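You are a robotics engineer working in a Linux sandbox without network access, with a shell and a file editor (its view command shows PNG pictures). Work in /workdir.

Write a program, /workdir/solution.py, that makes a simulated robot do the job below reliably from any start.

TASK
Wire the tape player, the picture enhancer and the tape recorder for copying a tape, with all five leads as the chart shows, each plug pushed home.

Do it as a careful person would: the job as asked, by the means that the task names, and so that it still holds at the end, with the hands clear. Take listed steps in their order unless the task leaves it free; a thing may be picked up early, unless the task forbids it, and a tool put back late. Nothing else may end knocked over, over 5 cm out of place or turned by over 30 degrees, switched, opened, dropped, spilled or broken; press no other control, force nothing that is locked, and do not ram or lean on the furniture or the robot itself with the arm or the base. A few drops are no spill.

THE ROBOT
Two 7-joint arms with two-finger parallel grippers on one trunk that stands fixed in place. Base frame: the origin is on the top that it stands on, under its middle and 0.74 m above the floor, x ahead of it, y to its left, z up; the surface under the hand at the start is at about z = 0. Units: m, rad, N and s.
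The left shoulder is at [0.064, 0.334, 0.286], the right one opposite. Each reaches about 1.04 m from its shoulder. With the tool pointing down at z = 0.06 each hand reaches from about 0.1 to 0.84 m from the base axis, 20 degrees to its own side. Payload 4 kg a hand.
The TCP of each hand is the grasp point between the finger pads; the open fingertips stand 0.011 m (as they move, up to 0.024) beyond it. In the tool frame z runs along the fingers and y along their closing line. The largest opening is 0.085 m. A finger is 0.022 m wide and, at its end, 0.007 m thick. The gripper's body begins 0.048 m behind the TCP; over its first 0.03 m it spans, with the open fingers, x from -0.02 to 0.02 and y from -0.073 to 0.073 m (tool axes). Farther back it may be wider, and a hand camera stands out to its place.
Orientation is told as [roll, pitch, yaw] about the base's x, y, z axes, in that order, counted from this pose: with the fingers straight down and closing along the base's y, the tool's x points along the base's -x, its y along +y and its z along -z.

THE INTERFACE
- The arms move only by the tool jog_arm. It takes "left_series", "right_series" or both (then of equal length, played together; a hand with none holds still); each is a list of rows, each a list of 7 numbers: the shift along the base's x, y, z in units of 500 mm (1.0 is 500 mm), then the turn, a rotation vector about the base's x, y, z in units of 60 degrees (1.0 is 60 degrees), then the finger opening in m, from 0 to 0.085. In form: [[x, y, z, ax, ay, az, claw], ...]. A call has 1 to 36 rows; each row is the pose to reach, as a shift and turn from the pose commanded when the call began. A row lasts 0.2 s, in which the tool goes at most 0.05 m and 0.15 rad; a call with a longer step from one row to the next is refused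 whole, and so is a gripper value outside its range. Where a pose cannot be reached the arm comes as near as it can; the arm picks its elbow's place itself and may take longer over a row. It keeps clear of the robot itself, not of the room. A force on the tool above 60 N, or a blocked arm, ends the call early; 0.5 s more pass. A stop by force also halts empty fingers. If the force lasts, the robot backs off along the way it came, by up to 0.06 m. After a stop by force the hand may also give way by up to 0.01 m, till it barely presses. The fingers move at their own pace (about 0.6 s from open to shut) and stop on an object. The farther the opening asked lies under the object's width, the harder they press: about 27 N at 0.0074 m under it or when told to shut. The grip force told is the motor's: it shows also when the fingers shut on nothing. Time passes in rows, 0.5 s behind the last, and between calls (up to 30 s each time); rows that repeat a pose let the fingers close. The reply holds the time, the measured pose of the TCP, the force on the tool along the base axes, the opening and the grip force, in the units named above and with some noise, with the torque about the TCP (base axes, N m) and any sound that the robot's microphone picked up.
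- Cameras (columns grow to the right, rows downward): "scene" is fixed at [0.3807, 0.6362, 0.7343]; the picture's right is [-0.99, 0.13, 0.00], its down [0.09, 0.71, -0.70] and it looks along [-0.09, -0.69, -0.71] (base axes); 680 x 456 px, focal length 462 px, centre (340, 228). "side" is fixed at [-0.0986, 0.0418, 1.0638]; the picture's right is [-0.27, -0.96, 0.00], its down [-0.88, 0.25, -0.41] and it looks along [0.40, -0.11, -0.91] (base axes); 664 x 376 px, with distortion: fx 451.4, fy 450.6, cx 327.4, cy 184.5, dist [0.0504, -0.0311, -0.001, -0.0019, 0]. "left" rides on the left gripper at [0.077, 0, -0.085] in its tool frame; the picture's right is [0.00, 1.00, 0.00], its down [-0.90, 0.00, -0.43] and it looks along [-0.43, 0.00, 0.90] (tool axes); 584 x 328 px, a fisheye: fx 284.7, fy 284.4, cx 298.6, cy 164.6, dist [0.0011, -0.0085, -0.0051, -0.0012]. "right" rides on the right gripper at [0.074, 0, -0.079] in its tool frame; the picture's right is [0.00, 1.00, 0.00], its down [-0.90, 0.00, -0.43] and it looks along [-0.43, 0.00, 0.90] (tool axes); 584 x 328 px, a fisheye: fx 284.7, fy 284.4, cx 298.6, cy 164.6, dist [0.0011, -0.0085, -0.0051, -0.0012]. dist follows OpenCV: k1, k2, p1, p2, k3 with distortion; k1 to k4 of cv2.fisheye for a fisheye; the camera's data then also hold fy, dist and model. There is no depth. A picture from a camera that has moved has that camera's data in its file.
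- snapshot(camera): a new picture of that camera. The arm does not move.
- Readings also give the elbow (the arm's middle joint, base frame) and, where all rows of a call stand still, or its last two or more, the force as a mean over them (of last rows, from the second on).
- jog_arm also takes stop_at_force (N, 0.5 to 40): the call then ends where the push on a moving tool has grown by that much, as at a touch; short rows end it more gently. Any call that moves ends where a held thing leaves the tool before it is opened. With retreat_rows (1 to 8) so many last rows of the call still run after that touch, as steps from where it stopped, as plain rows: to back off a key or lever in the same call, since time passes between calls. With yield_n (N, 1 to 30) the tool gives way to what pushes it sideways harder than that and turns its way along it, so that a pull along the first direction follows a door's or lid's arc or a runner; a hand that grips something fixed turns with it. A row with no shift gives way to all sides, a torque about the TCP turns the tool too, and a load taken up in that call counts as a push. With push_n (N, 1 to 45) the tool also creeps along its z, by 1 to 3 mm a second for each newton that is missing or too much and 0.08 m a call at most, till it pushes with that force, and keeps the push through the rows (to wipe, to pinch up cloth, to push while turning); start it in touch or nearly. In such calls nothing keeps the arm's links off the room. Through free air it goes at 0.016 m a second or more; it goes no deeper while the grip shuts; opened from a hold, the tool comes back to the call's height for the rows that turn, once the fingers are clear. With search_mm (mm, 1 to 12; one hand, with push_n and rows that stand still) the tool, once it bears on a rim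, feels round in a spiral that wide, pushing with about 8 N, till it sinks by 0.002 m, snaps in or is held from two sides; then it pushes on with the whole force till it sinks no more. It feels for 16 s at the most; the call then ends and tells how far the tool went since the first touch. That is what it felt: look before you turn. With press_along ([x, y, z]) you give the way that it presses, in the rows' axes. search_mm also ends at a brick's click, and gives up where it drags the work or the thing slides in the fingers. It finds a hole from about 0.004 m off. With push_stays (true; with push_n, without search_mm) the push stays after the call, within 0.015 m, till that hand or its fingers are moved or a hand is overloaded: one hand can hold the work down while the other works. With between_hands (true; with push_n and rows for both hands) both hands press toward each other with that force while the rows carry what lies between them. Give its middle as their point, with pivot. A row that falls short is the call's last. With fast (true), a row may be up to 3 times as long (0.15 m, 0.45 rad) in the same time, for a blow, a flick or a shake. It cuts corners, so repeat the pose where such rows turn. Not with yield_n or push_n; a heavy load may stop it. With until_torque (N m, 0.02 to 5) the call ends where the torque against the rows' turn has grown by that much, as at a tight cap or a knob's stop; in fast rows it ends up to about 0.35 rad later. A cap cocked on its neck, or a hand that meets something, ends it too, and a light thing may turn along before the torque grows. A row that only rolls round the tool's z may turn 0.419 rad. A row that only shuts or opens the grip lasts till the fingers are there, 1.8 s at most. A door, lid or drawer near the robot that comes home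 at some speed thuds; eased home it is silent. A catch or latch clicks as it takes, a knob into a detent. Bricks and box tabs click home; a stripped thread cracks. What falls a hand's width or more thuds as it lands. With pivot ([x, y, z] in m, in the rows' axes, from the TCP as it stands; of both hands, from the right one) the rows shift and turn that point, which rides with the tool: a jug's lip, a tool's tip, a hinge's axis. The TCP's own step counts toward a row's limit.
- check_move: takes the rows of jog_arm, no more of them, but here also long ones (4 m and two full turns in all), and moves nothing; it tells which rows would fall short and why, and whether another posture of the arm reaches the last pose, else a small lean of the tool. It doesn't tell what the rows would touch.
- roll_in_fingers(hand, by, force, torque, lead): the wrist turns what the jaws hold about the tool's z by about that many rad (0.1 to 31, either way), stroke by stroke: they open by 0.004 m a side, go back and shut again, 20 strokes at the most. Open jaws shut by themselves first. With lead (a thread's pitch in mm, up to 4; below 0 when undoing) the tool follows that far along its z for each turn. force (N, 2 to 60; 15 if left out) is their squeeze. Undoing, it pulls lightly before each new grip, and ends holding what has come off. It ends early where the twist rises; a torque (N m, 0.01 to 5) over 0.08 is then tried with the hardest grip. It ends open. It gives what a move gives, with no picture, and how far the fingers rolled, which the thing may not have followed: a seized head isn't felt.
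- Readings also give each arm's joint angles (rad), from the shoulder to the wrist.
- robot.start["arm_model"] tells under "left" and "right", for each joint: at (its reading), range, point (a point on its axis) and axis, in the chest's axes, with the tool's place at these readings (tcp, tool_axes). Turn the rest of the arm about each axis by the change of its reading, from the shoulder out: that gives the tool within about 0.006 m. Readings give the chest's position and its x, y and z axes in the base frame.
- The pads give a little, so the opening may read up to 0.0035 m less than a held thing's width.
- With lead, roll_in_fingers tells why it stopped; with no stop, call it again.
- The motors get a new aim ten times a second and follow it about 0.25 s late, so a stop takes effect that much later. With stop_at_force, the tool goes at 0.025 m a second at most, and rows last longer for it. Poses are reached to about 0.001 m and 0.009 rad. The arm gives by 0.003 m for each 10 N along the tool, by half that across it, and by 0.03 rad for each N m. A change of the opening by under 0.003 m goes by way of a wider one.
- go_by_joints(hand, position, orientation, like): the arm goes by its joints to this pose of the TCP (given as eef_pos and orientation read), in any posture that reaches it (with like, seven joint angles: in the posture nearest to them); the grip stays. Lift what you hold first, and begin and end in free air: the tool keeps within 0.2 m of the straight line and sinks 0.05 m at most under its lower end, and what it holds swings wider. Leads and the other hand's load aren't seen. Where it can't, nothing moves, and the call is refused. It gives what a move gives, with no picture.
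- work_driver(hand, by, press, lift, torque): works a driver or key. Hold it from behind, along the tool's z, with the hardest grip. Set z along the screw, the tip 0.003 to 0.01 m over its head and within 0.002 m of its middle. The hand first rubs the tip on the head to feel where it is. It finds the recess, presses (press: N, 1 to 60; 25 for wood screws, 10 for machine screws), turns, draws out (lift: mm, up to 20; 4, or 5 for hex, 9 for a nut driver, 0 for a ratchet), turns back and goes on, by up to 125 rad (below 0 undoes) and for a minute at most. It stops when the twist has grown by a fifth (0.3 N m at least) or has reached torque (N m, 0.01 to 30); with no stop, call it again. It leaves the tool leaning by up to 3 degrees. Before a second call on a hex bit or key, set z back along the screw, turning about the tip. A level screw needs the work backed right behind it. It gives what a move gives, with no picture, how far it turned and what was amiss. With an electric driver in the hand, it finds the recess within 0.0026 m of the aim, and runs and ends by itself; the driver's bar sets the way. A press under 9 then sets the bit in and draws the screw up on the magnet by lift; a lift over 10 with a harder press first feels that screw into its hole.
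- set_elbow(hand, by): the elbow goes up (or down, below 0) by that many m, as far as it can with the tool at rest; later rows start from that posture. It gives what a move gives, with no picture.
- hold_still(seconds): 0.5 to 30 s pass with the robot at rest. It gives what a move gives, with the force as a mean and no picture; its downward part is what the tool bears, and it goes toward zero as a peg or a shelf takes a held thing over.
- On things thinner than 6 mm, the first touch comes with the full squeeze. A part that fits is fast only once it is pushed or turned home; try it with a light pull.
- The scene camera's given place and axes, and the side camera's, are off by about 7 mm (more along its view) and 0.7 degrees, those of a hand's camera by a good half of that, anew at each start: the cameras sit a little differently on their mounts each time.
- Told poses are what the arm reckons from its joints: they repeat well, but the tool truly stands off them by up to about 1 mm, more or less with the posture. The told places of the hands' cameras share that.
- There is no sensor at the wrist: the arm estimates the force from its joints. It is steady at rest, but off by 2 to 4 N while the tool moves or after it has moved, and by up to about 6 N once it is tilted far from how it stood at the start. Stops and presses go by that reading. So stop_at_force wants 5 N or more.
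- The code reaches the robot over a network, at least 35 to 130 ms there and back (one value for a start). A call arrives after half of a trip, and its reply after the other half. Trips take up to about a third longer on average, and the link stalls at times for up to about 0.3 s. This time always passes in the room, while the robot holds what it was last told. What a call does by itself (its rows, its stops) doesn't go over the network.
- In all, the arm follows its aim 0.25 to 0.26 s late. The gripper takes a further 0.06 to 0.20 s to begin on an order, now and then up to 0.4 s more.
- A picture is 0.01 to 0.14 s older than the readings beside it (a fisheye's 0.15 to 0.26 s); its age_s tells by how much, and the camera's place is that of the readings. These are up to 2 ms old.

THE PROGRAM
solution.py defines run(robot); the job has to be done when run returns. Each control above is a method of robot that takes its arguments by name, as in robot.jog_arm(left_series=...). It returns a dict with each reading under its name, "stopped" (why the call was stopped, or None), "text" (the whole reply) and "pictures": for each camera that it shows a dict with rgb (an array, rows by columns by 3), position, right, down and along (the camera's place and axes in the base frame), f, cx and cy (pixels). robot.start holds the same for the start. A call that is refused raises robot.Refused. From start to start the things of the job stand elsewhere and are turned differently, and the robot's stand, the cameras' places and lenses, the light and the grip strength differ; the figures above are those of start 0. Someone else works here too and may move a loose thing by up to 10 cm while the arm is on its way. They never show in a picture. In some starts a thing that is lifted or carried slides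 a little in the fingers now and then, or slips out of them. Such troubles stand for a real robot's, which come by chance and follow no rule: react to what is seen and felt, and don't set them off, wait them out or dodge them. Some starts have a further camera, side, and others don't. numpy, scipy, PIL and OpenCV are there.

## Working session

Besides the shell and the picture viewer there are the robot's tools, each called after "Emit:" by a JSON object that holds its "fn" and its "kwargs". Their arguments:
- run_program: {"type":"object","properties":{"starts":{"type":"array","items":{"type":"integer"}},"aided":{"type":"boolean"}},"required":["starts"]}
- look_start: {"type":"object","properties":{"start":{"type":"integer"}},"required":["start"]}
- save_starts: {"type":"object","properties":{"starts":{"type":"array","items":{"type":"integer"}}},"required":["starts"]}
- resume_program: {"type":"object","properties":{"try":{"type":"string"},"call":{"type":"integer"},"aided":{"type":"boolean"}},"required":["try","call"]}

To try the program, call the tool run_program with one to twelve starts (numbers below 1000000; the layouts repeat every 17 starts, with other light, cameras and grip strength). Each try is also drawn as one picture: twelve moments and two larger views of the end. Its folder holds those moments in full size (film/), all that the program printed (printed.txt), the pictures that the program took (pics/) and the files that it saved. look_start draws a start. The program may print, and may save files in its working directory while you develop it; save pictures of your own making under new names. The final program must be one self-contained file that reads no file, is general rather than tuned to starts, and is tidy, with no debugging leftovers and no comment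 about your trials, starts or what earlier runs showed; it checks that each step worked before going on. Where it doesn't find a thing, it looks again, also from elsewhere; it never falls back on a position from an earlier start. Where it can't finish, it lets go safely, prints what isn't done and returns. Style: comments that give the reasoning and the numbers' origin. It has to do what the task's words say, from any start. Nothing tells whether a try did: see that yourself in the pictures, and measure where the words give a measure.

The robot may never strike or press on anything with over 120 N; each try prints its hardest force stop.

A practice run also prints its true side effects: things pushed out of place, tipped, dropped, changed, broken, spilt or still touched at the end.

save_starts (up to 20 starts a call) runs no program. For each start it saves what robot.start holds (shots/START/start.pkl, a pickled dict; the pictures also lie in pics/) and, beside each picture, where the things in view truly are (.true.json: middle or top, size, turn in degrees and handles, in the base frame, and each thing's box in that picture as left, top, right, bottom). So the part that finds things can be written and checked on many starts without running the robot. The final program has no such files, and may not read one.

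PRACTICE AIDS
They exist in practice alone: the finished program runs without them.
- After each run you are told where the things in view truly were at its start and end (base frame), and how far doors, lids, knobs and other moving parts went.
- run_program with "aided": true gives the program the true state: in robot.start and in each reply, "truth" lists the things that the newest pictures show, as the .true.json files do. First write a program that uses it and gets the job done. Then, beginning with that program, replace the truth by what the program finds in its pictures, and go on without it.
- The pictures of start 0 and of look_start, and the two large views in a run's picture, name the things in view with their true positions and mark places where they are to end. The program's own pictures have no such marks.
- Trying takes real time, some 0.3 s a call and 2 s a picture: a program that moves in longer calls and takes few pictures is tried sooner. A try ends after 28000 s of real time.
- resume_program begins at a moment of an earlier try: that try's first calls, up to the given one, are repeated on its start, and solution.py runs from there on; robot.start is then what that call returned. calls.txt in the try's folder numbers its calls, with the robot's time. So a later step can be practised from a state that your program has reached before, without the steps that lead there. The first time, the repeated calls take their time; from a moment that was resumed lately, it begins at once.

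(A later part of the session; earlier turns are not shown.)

```bash
cd /workdir && cat src/60_body.py
```

```text
# ---------------------------------------------------------------------------------------------
# Moving without touching
# ---------------------------------------------------------------------------------------------

READY_GAP = 0.024      # empty hands stay nearly shut: so they are slim and hide little
RAISE = 0.025          # of a device's front
SQUEEZE = 26           # N; the pads hold 0.6 of it each, and a device's front weighs 19 N
JOINT_SLACK = 0.10     # rad; nearer to a joint's end the arm swings its elbow on its own
JOINT_WEIGHT = np.array([1.5, 2, 1.5, 1.5, 1, 1, 0.8])   # big joints swing more of the arm
PARKED = np.array([0, -0.2, 0, 0.8, 0, 1.85, 0])         # arm upright, hand 0.7 m high


class Setback(Exception):
    """A step did not work; the caller looks afresh and tries again."""


class Refusal(Setback):
    """The robot refused a call, and nothing moved."""


def row(shift, swing, opening):
    """A row of jog_arm."""
    return np.r_[shift / 0.5, swing / np.radians(60), opening].tolist()


def joint_line(*corners):
    return np.concatenate([np.linspace(a, b, int(np.abs(b - a).max() / 0.04) + 2)
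                           for a, b in zip(corners, corners[1:])])


class Room:
    """What the arms must keep off."""

    def __init__(self, devices, columns):
        self.devices, self.columns = devices, columns
        # The table is square to the robot and stands in a corner, with the row of devices in
        # the middle of its 1.25 m width. The chart on its stand is right behind them.
        middle = np.mean([d.place[:2] for d in devices.values()], 0)
        self.wall = middle[1] - 0.60
        self.back = middle[0] + 0.20
        self.table = np.array([[0.0, self.wall], [self.back, middle[1] + 0.60]])
        self.seated = {}    # the sockets with a plug in them, and the way that its cable leans
        self.chart = np.array([middle[0] + 0.19, middle[1], 0.0])

    def furniture(self, points):
        """Distance from the walls (a lamp hangs high on the back one), the chart and the robot's
        own camera mast with its foot and head."""
        return np.minimum.reduce([
            points[..., 1] - self.wall, self.back - 0.15 * ramp(points[..., 2], 0.55, 0.75) - points[..., 0],
            box_distance(points - self.chart, (0.06, 0.25, 0.38)),
            box_distance(points - [-0.025, 0, 0], (0.10, 0.045, 0.115)),
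            segment_distance(points, (-0.01, 0, 0.11), (-0.17, 0, 0.73)) - 0.025,
            norm(points - [-0.14, 0, 0.83]) - 0.10])

    def socket(self, socket):
        return self.devices[socket[0]].socket(socket[1])

    def front(self, socket):
        return -self.devices[socket[0]].frame[:3, 0]

    def support(self, points):
        """The height of the table or device top that lies under each point."""
        return np.maximum.reduce([d.size[2] * d.covers(points) for d in self.devices.values()])

    def hides(self, eye, points):
        """Whether a device stands between the eye and each point."""
        hidden = np.zeros(np.shape(points)[:-1], bool)
        for device, share in itertools.product(self.devices.values(), (0.5, 1)):
            way = (share * device.size[2] - points[..., 2]) / (eye[2] - points[..., 2])
            hidden |= (way > 0) & device.covers(points + way[..., None] * (eye - points))
        return hidden

    def in_sight(self, eye, point):
        """Whether a plug at the point shows whole from the eye."""
        return self.work(point + np.outer(np.linspace(0.15, 1, 30), eye - point)).min() > 0.008

    def behind_seated_plug(self, eye, point, colour):
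        return any(segment_distance(self.socket(socket) + np.outer([0.005, 0.015, 0.025], EZ), eye, point).min() < 0.009
                   for socket in CHART[colour] if socket in self.seated)

    def arches(self, points):
        """Distance from where the cables of seated plugs are likely to be. A cable rises about
        0.065 m over its plug before it bends down; between two plugs, a short one stands as an
        arch and a long one sags."""
        curves = [np.full((4, 3), -1.0)]
        for colour, pair in CHART.items():
            tails = [self.socket(s) + PLUG_LENGTH * EZ for s in pair if s in self.seated]
            for tail, way in zip(tails, (self.seated[s] for s in pair if s in self.seated)):
                curves.append(tail + np.outer([0, 0.085, 0.085, 0], EZ) + np.outer([0, 0, 0.06, 0.08], way))
            if len(tails) == 2:
                rise = (0.17 if CABLE_LENGTH[colour] < 0.4 else 0.02) * EZ
                curves.append([tails[0], tails[0] + rise, tails[1] + rise, tails[1]])
        t = np.linspace(0, 1, 24)[:, None]
        bezier = [1, 3, 3, 1] * t ** np.arange(4) * (1 - t) ** np.arange(4)[::-1]
        return cKDTree((bezier @ np.array(curves)).reshape(-1, 3)).query(points, distance_upper_bound=0.1)[0].clip(0, 0.1)

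    def canopy(self, points):
        """Distance from all the room that those cables may take up, whichever way they lean."""
        distance = np.ones(np.shape(points)[:-1])
        for colour, pair in CHART.items():
            tails = [self.socket(s) + PLUG_LENGTH * EZ for s in pair if s in self.seated]
            if len(tails) == 2:
                height = 0.13 if CABLE_LENGTH[colour] < 0.4 else 0.09
                distance = np.minimum(distance, segment_distance(points, *tails) - height)
            elif tails:
                distance = np.minimum(distance, norm(points - tails[0] * [1, 1, 0]) - 0.2)
        return distance

    def work(self, points):
        """Distance from what the hands work close to: the table, the devices, the plugs that
        stand in them, and the columns on which the arms stand."""
        distances = [points[..., 2]] + [d.distance(points) for d in self.devices.values()]
        distances += [segment_distance(points, foot, foot + 0.16 * EZ) - 0.056 for foot in self.columns]
        for foot in map(self.socket, self.seated):
            distances.append(segment_distance(points, foot, foot + (PLUG_LENGTH - 0.004) * EZ) - BARREL_RADIUS)
        return np.minimum.reduce(distances)


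class Body:
    """The robot: its readings, its cameras, and moves that are checked before they are made."""

    def __init__(self, robot):
        self.robot, self.reading = robot, robot.start
        chest = pose(robot.start["chest position"], np.eye(3))   # the trunk is fixed and upright
        self.arms = {h: Arm(robot.start["arm_model"][h], chest) for h in HANDS}
        self.cameras = {h: Camera(h) for h in HANDS}
        self.opening = {h: READY_GAP for h in HANDS}
        self.first_views = [View(robot.start["pictures"][h], self.cameras[h], self.in_view(h)) for h in HANDS]
        self.told_mount = {h: np.linalg.inv(self.tool(h)) @ view.told
                           for h, view in zip(HANDS, self.first_views)}
        self.room = self.tracker = None
        self.snaps = self.pops = 0
        self.random = np.random.default_rng(0)

    def call(self, control, **arguments):
        try:
            reply = getattr(self.robot, control)(**arguments)
        except self.robot.Refused as refusal:
            raise Refusal(f"the robot refused: {refusal}")
        # A plug snaps as it comes home, and pops as it leaves its seat.
        heard = " ".join(re.findall(r"heard:.*", reply["text"]))
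        self.snaps, self.pops = self.snaps + heard.count("snap"), self.pops + heard.count("pop")
        return reply

    def tool(self, hand):
        axes = Rotation.from_euler("xyz", self.reading[hand + "_orientation"]).as_matrix()
        return pose(self.reading[hand + "_eef_pos"], axes @ FINGERS_DOWN)

    def joints(self, hand):
        return np.array(self.reading[hand + "_joint angles"])

    def gap(self, hand):
        return self.reading[hand + "_finger_gap"]

    # Checks

    def shape(self, hand, q):
        """The whole arm as balls, the hand coarsely: centres for each posture, and radii."""
        arm = self.arms[hand]
        points, _, tool = arm.forward(q)
        return (np.concatenate([arm.link_centres(points), carried(tool, HAND_HULL[:, :3])], 1),
                np.r_[arm.radii, HAND_HULL[:, 3]])

    def spare(self, hand, q, other=None):
        """For each posture, the room that is left beyond a safe distance from the furniture,
        from the other arm (at posture `other`) and from the arm's own column; and the same for
        the links above the hand from the table and the devices. Below 0 the posture won't do."""
        centres, radii = self.shape(hand, q)
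        links, column = len(Arm.LINKS), Arm.COLUMN
        if other is None:
            other = self.joints(OTHER[hand])
        rival, _ = self.shape(OTHER[hand], other[None])
        moving, size = centres[:, column:], radii[column:]
        squares = (moving ** 2).sum(-1)[..., None] + (rival[0] ** 2).sum(-1) - 2 * moving @ rival[0].T
        between = np.sqrt(np.abs(squares)) - size[:, None] - radii
        own = (norm(centres[:, links - 2:, None] - centres[:, None, :column + 2])
               - radii[links - 2:, None] - radii[:column + 2])
        for distances in (between, own):   # near the columns, the hand's fine shape is checked
            distances[:, -len(HAND_HULL):, :3] += 0.03
        return np.minimum.reduce([
            (self.room.furniture(moving) - size).min(1) - 0.018,
            (self.room.work(centres[:, column:links]) - radii[column:links]).min(1) - 0.008,
            between.min((1, 2)) - 0.025, own.min((1, 2)) - 0.02,
            0.2 * (self.arms[hand].slack(q) - JOINT_SLACK)])

    def headroom(self, tools):
        """How much more than a safe height hands at these poses have over the work."""
        centres = carried(tools, HAND_HULL[:, :3])
        return (np.minimum(self.room.work(centres) - 0.04, self.room.canopy(centres)) - HAND_HULL[:, 3]).min(-1)

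    def aloft(self, tool):
        """The pose straight above this one that has a safe height."""
        raised = [shifted(tool, rise * EZ) for rise in np.arange(0.03, 0.28, 0.02)]
        return raised[np.argmax(np.r_[self.headroom(raised)[:-1] > 0, True])]

    def spare_aloft(self, hand, q, other=None):
        return np.minimum(self.spare(hand, q, other), self.headroom(self.arms[hand].forward(q)[2]))

    def clearance(self, tools, balls):
        """For hands at these poses, with their fine shape: the least distance from the work,
        and how deep they reach into the arches. The fingertips may come down onto a surface,
        so they count as 4 mm higher than they are."""
        centres = carried(tools, balls[:, :3])
        centres[..., 2] += 0.004 * (balls[:, 2] > 0.005)
        return ((self.room.work(centres) - balls[:, 3]).min(-1),
                np.maximum(balls[:, 3] + 0.005 - self.room.arches(centres), 0).max(-1))

    def rehearse(self, hand, q, paths, other=None):
        """Follows each path of poses from its posture: the least room to spare on it."""
        least = np.full(len(q), np.inf)
        q, alive = q.copy(), np.arange(len(q))
        for k in range(max(map(len, paths), default=0)):
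            alive = np.array([i for i in alive if k < len(paths[i]) and least[i] > -0.03], int)
            if not len(alive):
                break
            q[alive], left = self.arms[hand].follow(q[alive], np.array([paths[i][k] for i in alive]), 2)
            spare = np.where(left < 0.003, self.spare(hand, q[alive], other), -1)
            least[alive] = np.minimum(least[alive], spare)
        return least

    # Moves

    def jog(self, hand, path, **options):
        """Plays the poses as rows. They are told from the measured pose, so that the arm's
        small standing error is taken out as well."""
        here = self.tool(hand)
        for first in range(0, len(path), 36):
            part = path[first:first + 36]
            rows = [row((p - here)[:3, 3], rotvec(p[:3, :3] @ here[:3, :3].T), self.opening[hand])
                    for p in part]
            self.reading = self.call("jog_arm", **{hand + "_series": rows}, **options)
            if self.reading["stopped"]:
                break
            here = part[-1]
        return self.reading["stopped"]

    def move(self, hand, *poses, step=0.045, **options):
        """Goes through the poses on straight lines; ends at rest, ready for a picture."""
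        path = steps_through([self.tool(hand), *poses], step)
        q = self.joints(hand)[None]
        # Plans keep the safe distances; the real arm may use up a part of them.
        if self.rehearse(hand, q, [path])[0] < min(self.spare(hand, q)[0] - 0.003, -0.012):
            raise Setback("the arm has no room for that move")
        stopped = self.jog(hand, path + path[-1:], **options)
        if not options and (stopped or np.abs(self.tool(hand) - path[-1]).max() > 0.03):
            raise Setback(f"the {hand} arm did not get there ({stopped})")
        return stopped

    def squeeze(self, shifts, spins):
        """Both hands press on what is between them while they go through these rows."""
        series = {hand + "_series": [row(shift, spin * EZ, 0.0) for shift, spin in zip(shifts[hand], spins)]
                  for hand in HANDS}
        self.reading = self.call("jog_arm", **series, between_hands=True, push_n=SQUEEZE)

    def heave(self, motion):
        """Raises what is between the hands, takes it through the motion and sets it down;
        briskly, since it creeps down between the pads by 3 mm a second."""
        self.squeeze(dict.fromkeys(HANDS, np.zeros((6, 3))), np.zeros(6))
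        rows = np.arange(1, 18)
        up, on = ramp(rows, 0, 3) - ramp(rows, 12, 17), ramp(rows, 3, 11)
        shifts = {}
        for hand in HANDS:
            # An arm gives by 0.7 mm for each newton: for the 7 N that slide the back feet, and
            # from what it bears now to its 10 N share. Both have to rise alike, or one slips.
            give = 0.0007 * np.clip(self.reading[hand + "_wrist_force"][2] + 10, 5, 25)
            here = self.tool(hand)[:3, 3]
            shifts[hand] = (np.outer(up, (RAISE + give) * EZ)
                            + np.outer(on, outward(motion, here) - here + 0.005 * EX))
        self.squeeze(shifts, on * heading(motion[:3, 0]))

    def grip(self, hand, opening):
        self.opening[hand] = opening
        self.jog(hand, [self.tool(hand)] * 2)

    def clear_way(self, hand, line):
        """Whether the arm stays in free air on this close-set line of postures. An end that is
        itself near to something may be left or reached, no more."""
        spare = self.spare_aloft(hand, line)
        gone = np.r_[0, np.cumsum(np.abs(np.diff(line, axis=0)).max(1))]
        allowed = np.minimum(min(0, spare[0]) * ramp(gone, 0.64, 0.32),
                             min(0, spare[-1]) * ramp(gone[-1] - gone, 0.64, 0.32))
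        return (spare >= allowed - 0.003).all()

    def route(self, hand, goals):
        """Postures that lead on clear straight lines of the joints to one of the goals, the
        earlier the better."""
        arm, first = self.arms[hand], self.joints(hand)

        def clear(*corners):
            return self.clear_way(hand, joint_line(first, *corners))

        def raised(q):
            return arm.follow(q[None], shifted(arm.forward(q[None])[2][0], 0.12 * EZ), 4)[0][0]

        for goal in goals:
            if clear(goal):
                return [goal]
        for goal in goals:
            a, b = raised(first), raised(goal)
            for vias in ([a], [b], [a, b]):
                if clear(*vias, goal):
                    return vias + [goal]
        for goal in goals[:3]:
            a, b = raised(first), raised(goal)
            vias = (a + (b - a) * self.random.uniform(0.2, 0.8, (1500, 1))
                    + self.random.normal(size=(1500, 7)) * self.random.uniform(0.1, 0.8, (1500, 1)))
            vias = vias[self.spare_aloft(hand, vias) > 0.01]
            effort = norm((vias - a) * JOINT_WEIGHT) + norm((vias - b) * JOINT_WEIGHT)
            for via in vias[np.argsort(effort)[:600:3]]:
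                for corners in ([via], [a, via, b]):
                    if clear(*corners, goal):
                        return corners + [goal]
        return None

    def reach(self, hand, *goals):
        """Goes to one of these postures; the other arm makes way if it has to."""
        free = [goal for goal in goals if self.spare(hand, goal[None])[0] > -0.002]
        route = self.route(hand, free)
        if route and len(route) == 1:
            # The robot's own planner keeps wider of the other arm, and may refuse.
            with contextlib.suppress(Refusal):
                return self.travel(hand, route)
        self.park(OTHER[hand])
        route = self.route(hand, goals)
        if route is None:
            raise Setback(f"no clear way for the {hand} arm")
        self.travel(hand, route)

    def travel(self, hand, route):
        """Takes the empty hand along a route. Rows are twice as fast as go_by_joints, but leave
        the elbow to the arm: they serve for as long as it goes a clear way, as foreseen."""
        arm = self.arms[hand]
        goal, line = route[-1], joint_line(self.joints(hand), *route)
        tools = arm.forward(line)[2]
        swings = norm(rotvec(tools[1:, :3, :3] @ tools[:-1, :3, :3].transpose(0, 2, 1)))
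        rows = np.r_[0, np.cumsum(np.maximum.reduce([norm(np.diff(tools[:, :3, 3], axis=0)) / 0.046,
                                                     np.abs(np.diff(line, axis=0)).max(1) / 0.18,
                                                     swings / 0.135]))]
        marks = np.linspace(0, rows[-1], int(rows[-1]) + 2)[1:]
        path = list(arm.forward(np.array([np.interp(marks, rows, joint) for joint in line.T]).T)[2])
        foreseen = [self.joints(hand)]
        for tool in path:
            foreseen.append(arm.follow(foreseen[-1][None], tool, 3)[0][0])
        if np.abs(np.diff(foreseen, axis=0)).max() < 0.3 and self.clear_way(hand, joint_line(*foreseen, goal)):
            for part in np.array_split(np.arange(len(path)), len(path) // 20 + 1):
                if self.jog(hand, steps_through([self.tool(hand)] + [path[i] for i in part])):
                    raise Setback(f"the {hand} arm was stopped ({self.reading['stopped']})")
                if np.abs(self.joints(hand) - foreseen[part[-1] + 1]).max() > 0.2:
                    break
            if (np.abs(self.joints(hand) - goal).max() < 0.6
                    and np.abs(self.tool(hand) - path[-1]).max() < 0.03):
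                return
            route = self.route(hand, [goal])
        self.go_by_joints(hand, route)

    def go_by_joints(self, hand, route):
        while route:
            line = np.linspace(self.joints(hand), route[0], 13)
            tools = self.arms[hand].forward(line)[2]
            way = tools[:, :3, 3]
            # Beyond its bounds the robot would take a way of its own, unchecked here.
            if (segment_distance(way, way[0], way[-1]).max() > 0.12
                    or way[:, 2].min() < min(way[0, 2], way[-1, 2]) - 0.035):
                route.insert(0, line[6])
                continue
            target = route.pop(0)
            angles = Rotation.from_matrix(tools[-1, :3, :3] @ FINGERS_DOWN).as_euler("xyz")
            self.reading = self.call("go_by_joints", hand=hand, position=way[-1].tolist(),
                                     orientation=angles.tolist(), like=target.tolist())
            if self.reading["stopped"] or np.abs(self.joints(hand) - target).max() > 0.4:
                raise Setback(f"the {hand} arm did not get there ({self.reading['stopped']})")

    def in_view(self, hand):
        """The parts of the robot that may stand before this hand's camera, as balls."""
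        fingers = hand_balls(self.gap(hand))
        own, radii = self.shape(hand, self.joints(hand)[None])
        other, _ = self.shape(OTHER[hand], self.joints(OTHER[hand])[None])
        return np.r_[np.c_[outward(self.tool(hand), fingers[:, :3]), fingers[:, 3]],
                     np.c_[own[0], radii][:len(Arm.LINKS)], np.c_[other[0], radii]]

    def view(self, hand):
        picture = self.call("snapshot", camera=hand)["pictures"][hand]
        view = View(picture, self.cameras[hand], self.in_view(hand))
        if self.tracker:
            self.tracker.learn(view)
        return view

    def mount(self, hand):
        """The hand camera's pose in tool axes."""
        return self.told_mount[hand] @ self.cameras[hand].correction

    def park(self, hand):
        """Draws the arm up over its own column, where it is in nobody's way, if it can."""
        if np.abs(self.joints(hand) - PARKED)[:6].max() > 0.1:
            goal = np.r_[PARKED[:6], np.clip(self.joints(hand)[6], -2, 2)]
            route = self.route(hand, [goal])
            if route and np.abs(self.tool(hand) - self.arms[hand].forward(goal[None])[2][0])[:3, 2:].max() > 0.03:
                self.travel(hand, route)

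    def look_at(self, hand, target, eyes, tops=level(np.arange(0, 2 * np.pi, np.pi / 6))):
        """A picture of the target from one of the places `eyes`, the one that is nearest for
        the arm; None if it reaches none. `tops` are the ways that the picture's top may point."""
        goals, arm, now = [], self.arms[hand], self.joints(hand)
        for eye, top in itertools.product(eyes, tops):
            along = unit(target - eye)
            right = unit(np.cross(along, top))
            # The fingers hide the picture's foot, so the target is put above its middle.
            axes = np.c_[right, np.cross(along, right), along] @ turn(-0.17 * EX)
            goals.append(pose(eye, axes) @ np.linalg.inv(self.mount(hand)))
        goals = [goal for goal, spare in zip(goals, self.headroom(np.reshape(goals, (-1, 4, 4)))) if spare > 0.003]
        if not goals:
            return None
        q, left = arm.follow(np.tile(now, (len(goals), 1)), np.array(goals), 14)
        q = q[(left < 1e-3) & (self.spare(hand, q, PARKED) > 0.01)]
        if len(q) < 3:
            q = np.r_[q, arm.postures(goals)[1]]
            q = q[self.spare(hand, q, PARKED) > 0.005]
        if not len(q):
            return None
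        self.reach(hand, *q[np.argsort(norm((q - now) * JOINT_WEIGHT))[:6]])
        self.jog(hand, [self.tool(hand)])   # a picture is up to 0.26 s old
        return self.view(hand)
```

```bash
cd /workdir && cat src/70_plan.py src/75_heave.py
```

```text
# ---------------------------------------------------------------------------------------------
# Planning a carry
# ---------------------------------------------------------------------------------------------
# A plug lies flat and has to go in upright. So the fingers shut across it with the hand leaning
# back over the cable; a quarter turn forward then stands it on its pin, with the hand still
# above the device. What is held has a frame: x along the lead toward the pin, z toward the hand.
# Choices are ranked by costs, scaled so that 1 is a marked drawback.

GRIP_STATION = 0.0195   # behind the barrel's face; the pads then clear the device by 4 mm
HOVER = 0.012           # of the pin's tip over the device
LEAST_CLEARANCE = 0.003


def hold(lean, depth, reverse=False):
    """The tool's pose in the frame of what it holds. It leans toward the cable by `lean`, and
    the pads' lowest corner reaches `depth` past the lead's axis. The camera is on the pin's
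    side unless `reverse`."""
    sin, cos = np.sin(abs(lean)), np.cos(lean)
    # The pads touch the lead from `first` to `last`, counted from that corner.
    first = -depth * sin / cos
    last = min(depth * cos / max(sin, 1e-6), 2 * PAD_HALF * cos + (depth - 2 * PAD_HALF * sin) * sin / cos)
    last = depth * cos / sin if depth < 2 * PAD_HALF * sin else last
    way = 1 if lean >= 0 else -1
    x, z = np.array([cos, 0, way * sin]), np.array([way * sin, 0, -cos])
    tcp = np.array([-way * (first + last) / 2, 0, -depth]) + way * PAD_HALF * x - PAD_END * z
    return aligned(tcp, -x if reverse else x, z)


@dataclass(eq=False)
class Grasp:
    frame: np.ndarray     # of the lead, once the shutting fingers have turned it straight
    hold: np.ndarray
    station: float        # how far along the lead from the barrel's face
    gap: float            # of the fingers as they come down
    kind: tuple           # grasps of a kind are alike for the arm
    cost: float

    @property
    def tool(self):
        return self.frame @ self.hold

    @property
    def width(self):
        return 2 * (BARREL_RADIUS if self.station < BARREL_LENGTH else CABLE_RADIUS)


@dataclass(eq=False)
class Carry:
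    grasp: Grasp
    end: np.ndarray       # the frame that the lead is brought to
    cost: float
    way_in: list = None   # the tool's poses: aloft, just over the lead, and at it
    way: list = None      # ... from the lift to just over the end
    way_out: list = None  # ... and from the end back aloft
    hand: str = None
    posture: np.ndarray = None

    @property
    def path(self):
        return steps_through(self.way_in + self.way + self.way_out)


class Planner:
    """Finds the ways in which one plug, as just seen, can be carried."""

    def __init__(self, body, plug, cable, ground, whim):
        self.body, self.room = body, body.room
        self.plug, self.cable, self.ground = plug, cable, ground
        self.whim = whim   # a random part of the costs, so that a failure is not just repeated

    def grasps(self, stations, leans, skews, reversals):
        """The grasps that have room, the best of each kind. Skewed ones fit in nearer to a
        device; the flat pads turn the light plug straight as they shut."""
        found = []
        for (station, point, along), roll in itertools.product(stations, np.radians(np.arange(-150, 181, 30))):
            radius = BARREL_RADIUS if station <= PLUG_LENGTH else CABLE_RADIUS
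            frame = aligned(point, along, EZ + 0.001 * EX) @ pose(0, turn(roll * EX))
            raised = self.room.work(point) - radius
            if roll and raised < 0.003:
                continue
            # The deeper the hold, the less an error of the height matters.
            depths = {radius - 0.0004: 0.0} if raised < 0.001 else {0.006: 0.3, 0.008: 0.0, 0.0095: -0.2}
            for lean, skew, reverse, depth in itertools.product(np.radians(leans), np.radians(skews), reversals, depths):
                gap = round(2 * radius + 0.010 + 0.022 * abs(np.sin(skew)), 3)
                found.append(Grasp(frame @ pose(0, turn(skew * EZ)), hold(lean, depth, reverse), station, gap,
                                   (round(station / 0.05), roll, lean, skew, reverse),
                                   4 * skew ** 2 + depths[depth] + 0.6 * (radius < BARREL_RADIUS) + 8 * station))
        for gap, width in {(g.gap, g.width) for g in found}:
            group = [g for g in found if (g.gap, g.width) == (gap, width)]
            tools, balls = np.array([g.tool for g in group]), hand_balls(gap)
            clear, arch = self.body.clearance(tools, balls)
            tips = np.concatenate([b[b[:, 2] > -0.005] for b in (balls, hand_balls(width))])
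            pinch = (self.ground.distance(carried(tools, tips[:, :3])) - tips[:, 3]).min(1)
            costs = (0.6 * ramp(clear, 0.005, LEAST_CLEARANCE) + 25 * arch + 60 * self.push(tools, balls)
                     + 0.5 * ramp(pinch, 0.005, 0) + 4 * ramp(pinch, 0, -0.003))
            for grasp, cost, fits in zip(group, costs, clear > LEAST_CLEARANCE):
                grasp.cost += cost + self.whim * self.body.random.random() if fits else np.inf
        best = {g.kind: g for g in sorted(found, key=lambda g: -g.cost) if np.isfinite(g.cost)}
        return sorted(best.values(), key=lambda g: g.cost)

    def cable_stations(self):
        """Places to take the cable. Where it is low the fingers go right down to the surface,
        since its height is known less well than that."""
        stations = []
        for i in range(2, len(self.cable) - 2, 2):
            point, along = self.cable[i].copy(), self.cable[i - 2] - self.cable[i + 2]
            if point[2] < self.room.support(point) + 0.012:
                point[2], along[2] = self.room.support(point) + CABLE_RADIUS, 0
            stations.append((PLUG_LENGTH + i * CABLE_STEP, point, unit(along)))
        return stations

    def ends(self, socket, held):
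        """The frames in which a plug that is held so can stand in the socket, and their costs."""
        foot, partner = self.room.socket(socket), PARTNER[socket]
        first = partner not in self.room.seated
        # The cable bends away from the hand. It should bend toward the lead's other socket,
        # and also toward the front while the other plug still lies there.
        best_side = heading(unit(foot - self.room.socket(partner)) - 0.5 * first * self.room.front(socket))
        sides = np.arange(0, 2 * np.pi, np.pi / 12)
        ends = np.array([aligned(foot + GRIP_STATION * EZ, -EZ, side) for side in level(sides)])
        clear, arch = self.body.clearance(ends @ held, hand_balls(READY_GAP))
        # From a hand that is low the camera doesn't see the ring.
        costs = (25 * arch + 0.3 * ramp(clear, 0.008, 0.004) + 0.7 * (0.85 - held[0, 2])
                 + (0.5 if first else 0.15) * wrap(sides - best_side) ** 2
                 + self.whim * self.body.random.random(len(sides)))
        return ends[clear > 0.004], costs[clear > 0.004]

    def seating(self, socket, limit=3.5):
        """The best carry that ends in the socket, or None."""
        plug = self.plug
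        grasps = self.grasps([(GRIP_STATION, plug.point(GRIP_STATION), plug.axis)],
                             (58, 50, 42, 32, 22, 12), (0, -12, 12, -24, 24), (False,))
        carries = [Carry(grasp, end, grasp.cost + cost) for grasp in grasps[:30]
                   for end, cost in zip(*self.ends(socket, grasp.hold)) if grasp.cost + cost < limit + self.whim]
        # Coming from the front, the plug passes no standing ones, and keeps its mate off the devices.
        over = (PIN_LENGTH[plug.colour] + HOVER) * EZ
        before = (0.05 if PARTNER[socket] in self.room.seated else 0.09) * self.room.front(socket)
        return self.best(carries, lambda carry, arm: self.lift(carry, arm, over + before, over))

    def pressing(self, socket):
        """The best way to a hold on a plug that stands in the socket, or None."""
        carries = []
        for lean in np.radians((55, 35)):
            held = hold(lean, BARREL_RADIUS + 0.002)
            for side, (end, cost) in enumerate(zip(*self.ends(socket, held))):
                grasp = Grasp(shifted(end, 0.005 * EZ), held, GRIP_STATION, READY_GAP, (lean, side), 0)
                carries.append(Carry(grasp, end, cost))
        return self.best(carries, lambda carry, arm: replace(carry, way=[]))

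    def shifting(self, socket):
        """The best carry to a place from which the plug can be seated, or None. For this the
        hand may lean any way, and take the cable where the plug is hemmed in."""
        plug = self.plug
        stations = [(behind, plug.point(behind), plug.axis) for behind in (0.013, 0.007, GRIP_STATION)]
        stations += self.cable_stations()
        grasps = self.grasps(stations, (0, -25, 25, -50, 50), (0, -25, 25), (False, True))[:60]
        for centre, axis, pull in self.resting_places(socket) if grasps else []:
            laid = Plug(plug.colour, centre, axis)
            # Let go, a plug swings round by up to 20 degrees toward where its cable pulls.
            sprung = Plug(plug.colour, centre, unit(axis + 0.4 * unit(pull)))
            if not all(Planner(self.body, p, p.tail, self.ground, 0).seating(socket, limit)
                       for p, limit in ((laid, 2.0), (sprung, 2.6))):
                continue
            carries = [Carry(g, aligned(laid.point(g.station) + self.rest_height(g) * EZ, axis, EZ), g.cost)
                       for g in grasps]
            # A plug that hangs from the fingers is set down first, and its cable laid behind it.
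            carry = self.best(carries, lambda c, arm: self.lift(
                c, arm, (0.025 + c.grasp.station) * EZ + 0.5 * (c.grasp.station - 0.013) * axis, 0.02 * EZ))
            if carry:
                return carry
        return None

    @staticmethod
    def rest_height(grasp):
        """How far above a lying plug's axis this hold ends, with the fingertips just clear."""
        corners = outward(grasp.hold, [(PAD_HALF, 0, PAD_END), (-PAD_HALF, 0, PAD_END)])
        return max(0, -corners[:, 2].min() - BARREL_RADIUS) + 0.001

    def resting_places(self, socket):
        """Free, flat places with room for the hand, that the cable can reach:
        (centre, axis, the way from the cable's far part to there)."""
        plug, room, partner = self.plug, self.room, PARTNER[socket]
        spots = self.ground.points[::9, ::9].reshape(-1, 3) + (BARREL_RADIUS - CABLE_RADIUS) * EZ
        spots = spots[(self.ground.freedom(spots) > 0.015) & (norm(spots - plug.centre) > 0.01)]
        axes = np.tile(level(np.arange(0, 2 * np.pi, np.pi / 8)), (len(spots), 1))
        centres = np.repeat(spots, 16, 0)
        tails, on_table = centres - 0.025 * axes, centres[:, 2] < 0.02
        if partner in room.seated:
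            # The arch takes up about 0.09 m of the cable, and the way down to the table more.
            anchor, reach = room.socket(partner), CABLE_LENGTH[plug.colour] - np.where(on_table, 0.125, 0.09)
        else:
            anchor, reach = self.cable[-1] + 0.1 * unit(self.cable[-1] - plug.centre), 1.0
        pull = (tails - anchor) * [1, 1, 0]
        free = np.minimum.reduce([self.ground.freedom(centres + ahead * axes) for ahead in (0.012, -0.005, -0.02)])
        columns = np.minimum.reduce([norm(centres - foot) for foot in room.columns])
        frames = np.tile(np.eye(4), (len(axes), 1, 1))
        frames[:, :3, 0], frames[:, :3, 1], frames[:, :3, 3] = axes, np.cross(EZ, axes), centres - 0.0065 * axes
        costs = (4 * norm(centres - plug.centre) + 0.3 * (1 - axes @ plug.axis) + 2 * (1 - (axes * unit(pull)).sum(1))
                 + ramp(free, 0.032, 0.018) + 1.5 * ramp(columns, 0.24, 0.12) + 2 * ramp(room.furniture(centres), 0.17, 0.06)
                 + ramp(norm(pull), 0.14, 0.07) + (2.0 if plug.colour == "white" else 0.3) * ~on_table
                 + self.whim * self.body.random.random(len(axes)))
        order = np.argsort(costs)
        order = order[((free > 0.016) & (norm(pull) < reach))[order]][:1200]
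        if not len(order):
            return
        costs[order] += np.min([self.drawback(socket, frames[order], lean) for lean in np.radians((55, 40, 25))], 0)
        for _ in range(8):
            best = order[costs[order].argmin()]
            yield centres[best], axes[best], pull[best]
            costs += 10 * (norm(centres - centres[best]) + 0.08 * norm(axes - axes[best]) < 0.06)

    def drawback(self, socket, frames, lean):
        """A quick estimate of what it costs to seat plugs that lie in these frames."""
        body, held = self.body, hold(lean, BARREL_RADIUS)
        ends, end_costs = self.ends(socket, held)
        # The plug may settle a little off, so the hand needs its room with some to spare.
        tools = frames @ hold(lean, -0.01)
        clear, arch = body.clearance(tools, hand_balls(READY_GAP + 0.02))
        reach = np.full(len(frames), 9.0)
        for hand, arm in body.arms.items() if len(ends) else []:
            index, q = arm.postures(ends @ held)
            wrists, span = arm.wrist(tools), arm.span(tools)
            free = np.minimum(norm((wrists - body.arms[OTHER[hand]].points[0])[:, :2]) - 0.07, self.room.furniture(wrists))
            reach = np.minimum(reach, end_costs[index[body.spare(hand, q, PARKED) > 0.005]].min(initial=9)
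                               + 3 * (ramp(span, 0.33, 0.28) + ramp(span, 0.66, 0.72) + ramp(free, 0.12, 0.07)))
        return 3 * ramp(clear, 0.018, 0) + 25 * arch + reach

    def swinging(self, socket):
        """The best carry that swings the cable of a seated plug, and with it the free one, out
        onto the open table; or None. It is let go in the air, once the free plug has touched down."""
        room, foot = self.room, self.room.socket(socket)
        grasps = self.grasps(self.cable_stations()[:10], (0, -25, 25, -50, 50), (0,), (False, True))
        ways, carries = level(np.arange(0, 2 * np.pi, np.pi / 12)), []
        for grasp in grasps[:40]:
            length = PLUG_LENGTH + len(self.cable) * CABLE_STEP - grasp.station
            rest = max(CABLE_LENGTH[self.plug.colour] - length, 0) + PLUG_LENGTH
            height = np.clip(0.5 * rest, 0.03, 0.1)
            # The bend over the seated plug takes up about 0.06 m.
            reach = np.sqrt(np.clip((length - 0.06) ** 2 - (foot[2] + PLUG_LENGTH - height) ** 2, 0.07 ** 2, 0.22 ** 2))
            places = foot * [1, 1, 0] + reach * ways
            landings = places + 0.05 * ways
            free = np.minimum.reduce([room.furniture(landings) - 0.06]
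                                     + [norm(landings - column) - 0.12 for column in room.columns]
                                     + [device.distance(landings) for device in room.devices.values()])
            aside = np.abs(landings[:, 1] - room.chart[1])
            for way, place, cost in zip(ways, places, 4 * ramp(free, 0.12, 0.03) + 4 * ramp(aside, 0.25, 0.55)):
                spin = wrap(heading(way) - heading(grasp.frame[:3, 3] - foot))
                axes, along = turn(spin * EZ) @ grasp.frame[:3, :3], unit(way - 0.7 * EZ)
                tip = Rotation.align_vectors([along], [axes[:, 0]])[0]
                if cost < 3:
                    carries.append(Carry(grasp, pose(place + height * EZ, tip.as_matrix() @ axes),
                                         grasp.cost + cost + 0.4 * abs(spin) + 0.4 * tip.magnitude()))
        return self.best(carries, lambda carry, arm: self.lift(carry, arm, 0.06 * EZ, 0.02 * EZ))

    def pinned(self):
        """The device that stands on the cable, and the cable's likely course under it; or None."""
        cable = np.r_[self.plug.point([0, 0.02]), self.cable]
        onward = unit((cable[-1] - cable[-14:][0]) * [1, 1, 0])
        for point in np.r_[self.cable, cable[-1] + np.outer(np.arange(0, 0.06, CABLE_STEP), onward)]:
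            for device in self.room.devices.values():
                if point[2] < 0.015 and device.distance(point) < 0.004:
                    return device, point + np.outer(np.arange(0, 0.25, 0.005), onward)
        return None

    def with_approach(self, carry):
        """The carry with its ways in and out; None if there is no room for them."""
        body, grasp, last = self.body, carry.grasp, carry.end @ carry.grasp.hold
        near = shifted(grasp.tool, 0.025 * grasp.frame[:3, 2])
        way_in = [body.aloft(near), near, grasp.tool]
        tools, balls = steps_through(way_in, 0.008), hand_balls(grasp.gap)
        if body.clearance(tools, balls)[0].min() < LEAST_CLEARANCE:
            return None
        # Drawn well back along their length, the fingers slip out of any loop of the cable.
        for back in (0.08, 0.055, 0.03):
            off = shifted(last, 0.02 * carry.end[:3, 2] - back * last[:3, 2])
            way_out = [last, off, body.aloft(off)]
            hull = outward(off, np.r_[HAND_HULL[:, :3], [WRIST]])
            if (body.clearance(steps_through(way_out, 0.008), hand_balls(READY_GAP))[0].min() > LEAST_CLEARANCE
                    and (back < 0.04 or self.room.furniture(hull).min() > 0.085)):
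                return replace(carry, way_in=way_in, way_out=way_out, cost=carry.cost + 20 * self.push(tools, balls).max())
        return None

    def push(self, tools, balls):
        """How far hands at these poses would push the plug's own cable aside."""
        distance = cKDTree(self.cable).query(carried(tools, balls[:, :3]), distance_upper_bound=0.05)[0]
        return np.maximum(balls[:, 3] + CABLE_RADIUS - distance, 0).max(1)

    def lift(self, carry, arm, *stops):
        """The carry with its way through the air; None if there is no room for one.
        `stops` are the last two places that it passes, counted from its end."""
        grasp = carry.grasp
        # The lead is tipped the short way and turned about the upright, both at once.
        start, arrival = grasp.frame[:3, 3], carry.end[:3, 3] + stops[0]
        whole = Rotation.from_matrix(carry.end[:3, :3] @ grasp.frame[:3, :3].T)
        spin = wrap(2 * np.arctan2(*whole.as_quat()[2:])) * EZ
        tip = rotvec(turn(-spin) @ whole.as_matrix())
        ahead = np.array([min(grasp.station, GRIP_STATION) + a for a in (0.006, -0.007, -0.02)])
        held = np.c_[inward(grasp.hold, np.outer(ahead, EX)), [0.006] * 3]
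        balls = np.r_[hand_balls(grasp.width), held]
        shares = np.linspace(0, 1, 7)
        for height in np.unique(np.maximum(max(start[2] + 0.025, arrival[2] - 0.02), [0, 0.10, 0.125, 0.16, 0.19])):
            a, b = np.r_[start[:2], height], np.r_[arrival[:2], max(height, arrival[2])]
            frames = [pose(a + s * (b - a), turn(s * spin) @ turn(s * tip) @ grasp.frame[:3, :3]) for s in shares]
            way = [frame @ grasp.hold for frame in frames + [shifted(carry.end, stops[1])]]
            if arm.span(way).min() < 0.295:
                continue
            clear, arch = self.body.clearance(steps_through(way, 0.012, 0.08), balls)
            if clear.min() > 0.008:
                return replace(carry, way=way, cost=carry.cost + 10 * arch.max() + 5 * max(height - 0.125, 0))
        return None

    def best(self, carries, with_way, rivals=dict.fromkeys(HANDS, PARKED)):
        """Of the carries that an arm can make from end to end in one posture, the best.
        `rivals` names the hands to try, each with the posture of the other arm meanwhile."""
        body, postures, best = self.body, {}, None
        carries, approached = sorted(carries, key=lambda c: c.cost), functools.cache(self.with_approach)

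        def ends(carry):
            return ((carry.grasp.kind, shifted(carry.grasp.tool, 0.05 * EZ)),
                    (tuple(np.round((carry.end @ carry.grasp.hold)[:3] * 25).ravel()), carry.end @ carry.grasp.hold))

        for first in range(0, len(carries), 16):
            batch = carries[first:first + 16]
            if best and batch[0].cost > best.cost - 0.4:
                break
            for hand, rival in rivals.items():
                arm = body.arms[hand]
                new = {key: tool for carry in batch for key, tool in ends(carry) if (hand, key) not in postures}
                if new:
                    index, q = arm.postures(list(new.values()))
                    fits = body.spare(hand, q, rival) > -0.005
                    postures.update({(hand, key): q[fits & (index == i)] for i, key in enumerate(new)})
                laid_out = [with_way(approached(carry), arm) for carry in batch
                            if all(len(postures[hand, key]) for key, _ in ends(carry)) and approached(carry)]
                tries = [(carry, q) for carry in laid_out if carry for q in postures[hand, carry.grasp.kind]]
                if not tries:
                    continue
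                paths = {carry: carry.path for carry in {carry for carry, _ in tries}}
                q, _ = arm.follow(np.array([q for _, q in tries]), np.array([c.way_in[0] for c, _ in tries]), 4)
                spares = body.rehearse(hand, q, [paths[carry] for carry, _ in tries], rival)
                efforts = norm((q - body.joints(hand)) * JOINT_WEIGHT)
                for (carry, _), posture, spare, effort in zip(tries, q, spares, efforts):
                    cost = carry.cost + 0.08 * effort + 0.6 * ramp(spare, 0.025, 0)
                    if spare > 0 and (best is None or cost < best.cost):
                        best = replace(carry, cost=cost, hand=hand, posture=posture)
        return best


# ---------------------------------------------------------------------------------------------
# Lifting a device off a cable
# ---------------------------------------------------------------------------------------------
# A device may stand on a lead. Pulled, the cable would only wedge behind a foot; so both hands
# raise the device's front and set it down just behind the cable.

def runs_into(plug, device):
    """Whether the plug lies on the table beside the device, with its cable heading for it."""
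    beside = inward(device.frame, plug.centre)[0] > -device.size[0] / 2 - 0.01
    return (plug.match > 0.3 and plug.centre[2] < 0.02 and beside
            and device.distance(plug.point(np.arange(0.03, 0.2, 0.01))).min() < 0.01)


def place_behind(room, device, course, first):
    """The device at the place that best clears the cable's course, within 0.04 m of where it
    stood at first (0.05 m are allowed) and off its neighbours and the chart."""
    others = [d for d in room.devices.values() if d is not device]
    margins = 0.016 - 0.1 * norm(course - course[0])   # the further on, the less sure the course

    def cost(moved):
        outline, away = moved.outline(), moved.place - first
        crowding = (ramp(min(d.distance(outline).min() for d in others), 0.015, 0.005)
                    + ramp(box_distance(outline - room.chart, (0.05, 0.21, 1)).min(), 0, -0.015))
        return (max((margins - moved.distance(course)).max(), 0) + 0.03 * crowding
                + 0.3 * norm(away[:2]) + 0.02 * abs(away[2]) + (norm(away[:2]) > 0.04 or abs(away[2]) > 0.38))

    def wheeled(push, spin):
        """The back feet slide straight on, as a barrow's wheels roll: to skid them sideways
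        would take more grip than the pads have."""
        axle = device.size[0] / 2 - 0.015
        shift = np.array([axle, push, -axle]) @ level(device.place[2] + spin * np.array([0, 0.5, 1]))
        return Device(device.name, *(device.place + shift + spin * EZ))

    moves = itertools.product(np.arange(0, 0.04, 0.002), np.radians(np.arange(-18, 19)))
    return min((wheeled(push, spin) for push, spin in moves if push >= 0.1 * abs(spin)), key=cost)


def side_holds(body, hand, device, motion):
    """Ways to set the shut fingertips against the device's side, near its front, and to follow
    its motion from there: (the poses aloft, beside it and at it; the arm's posture aloft)."""
    side, balls = 1 if hand == "left" else -1, hand_balls(0.0)
    out = side * device.frame[:3, 1]
    for under_top, lean in itertools.product((0.036, 0.028, 0.02, 0.013), np.radians((20, 30, 12, 40))):
        back, up = np.cos(lean) * EZ + np.sin(lean) * out, np.sin(lean) * EZ - np.cos(lean) * out
        spot = outward(device.frame, device.size * [-0.5, side / 2, 1] + [0.02, 0, -under_top])
        for camera in (up, -up):
            tool = aligned(spot + PAD_END * back - PAD_HALF * up, camera, -back)
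            way = [body.aloft(shifted(tool, 0.003 * out)), shifted(tool, 0.003 * out), tool]
            if body.clearance(steps_through(way[:2], 0.005), balls)[0].min() > 0.002:
                q = body.arms[hand].postures(way[:1])[1]
                q = q[np.argsort(norm((q - PARKED) * JOINT_WEIGHT))]
                # With the wrist bent as in parking, the way there is short. It is stiffer where
                # two of its joints share the squeeze.
                q = q[(q[:, 5] > 0) & (body.arms[hand].wrist_lever(q, out) < 0.24)]
                spare = body.rehearse(hand, q, [steps_through(way + [motion @ tool])] * len(q), PARKED)
                yield from ((way, posture) for posture in q[spare > 0.005][:2])


def clasp(body, device, motion):
    """A side hold for each hand, such that the arms keep apart; or None."""
    holds = [list(itertools.islice(side_holds(body, hand, device, motion), 12)) for hand in HANDS]
    for left, right in itertools.product(*holds):
        lowered = [body.arms[hand].follow(q[None], way[2], 8)[0][0] for hand, (way, q) in zip(HANDS, (left, right))]
        if all(body.spare("left", np.array([left[1], lowered[0]]), q).min() > 0.005 for q in (right[1], lowered[1])):
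            return dict(zip(HANDS, (left, right)))
    return None
```

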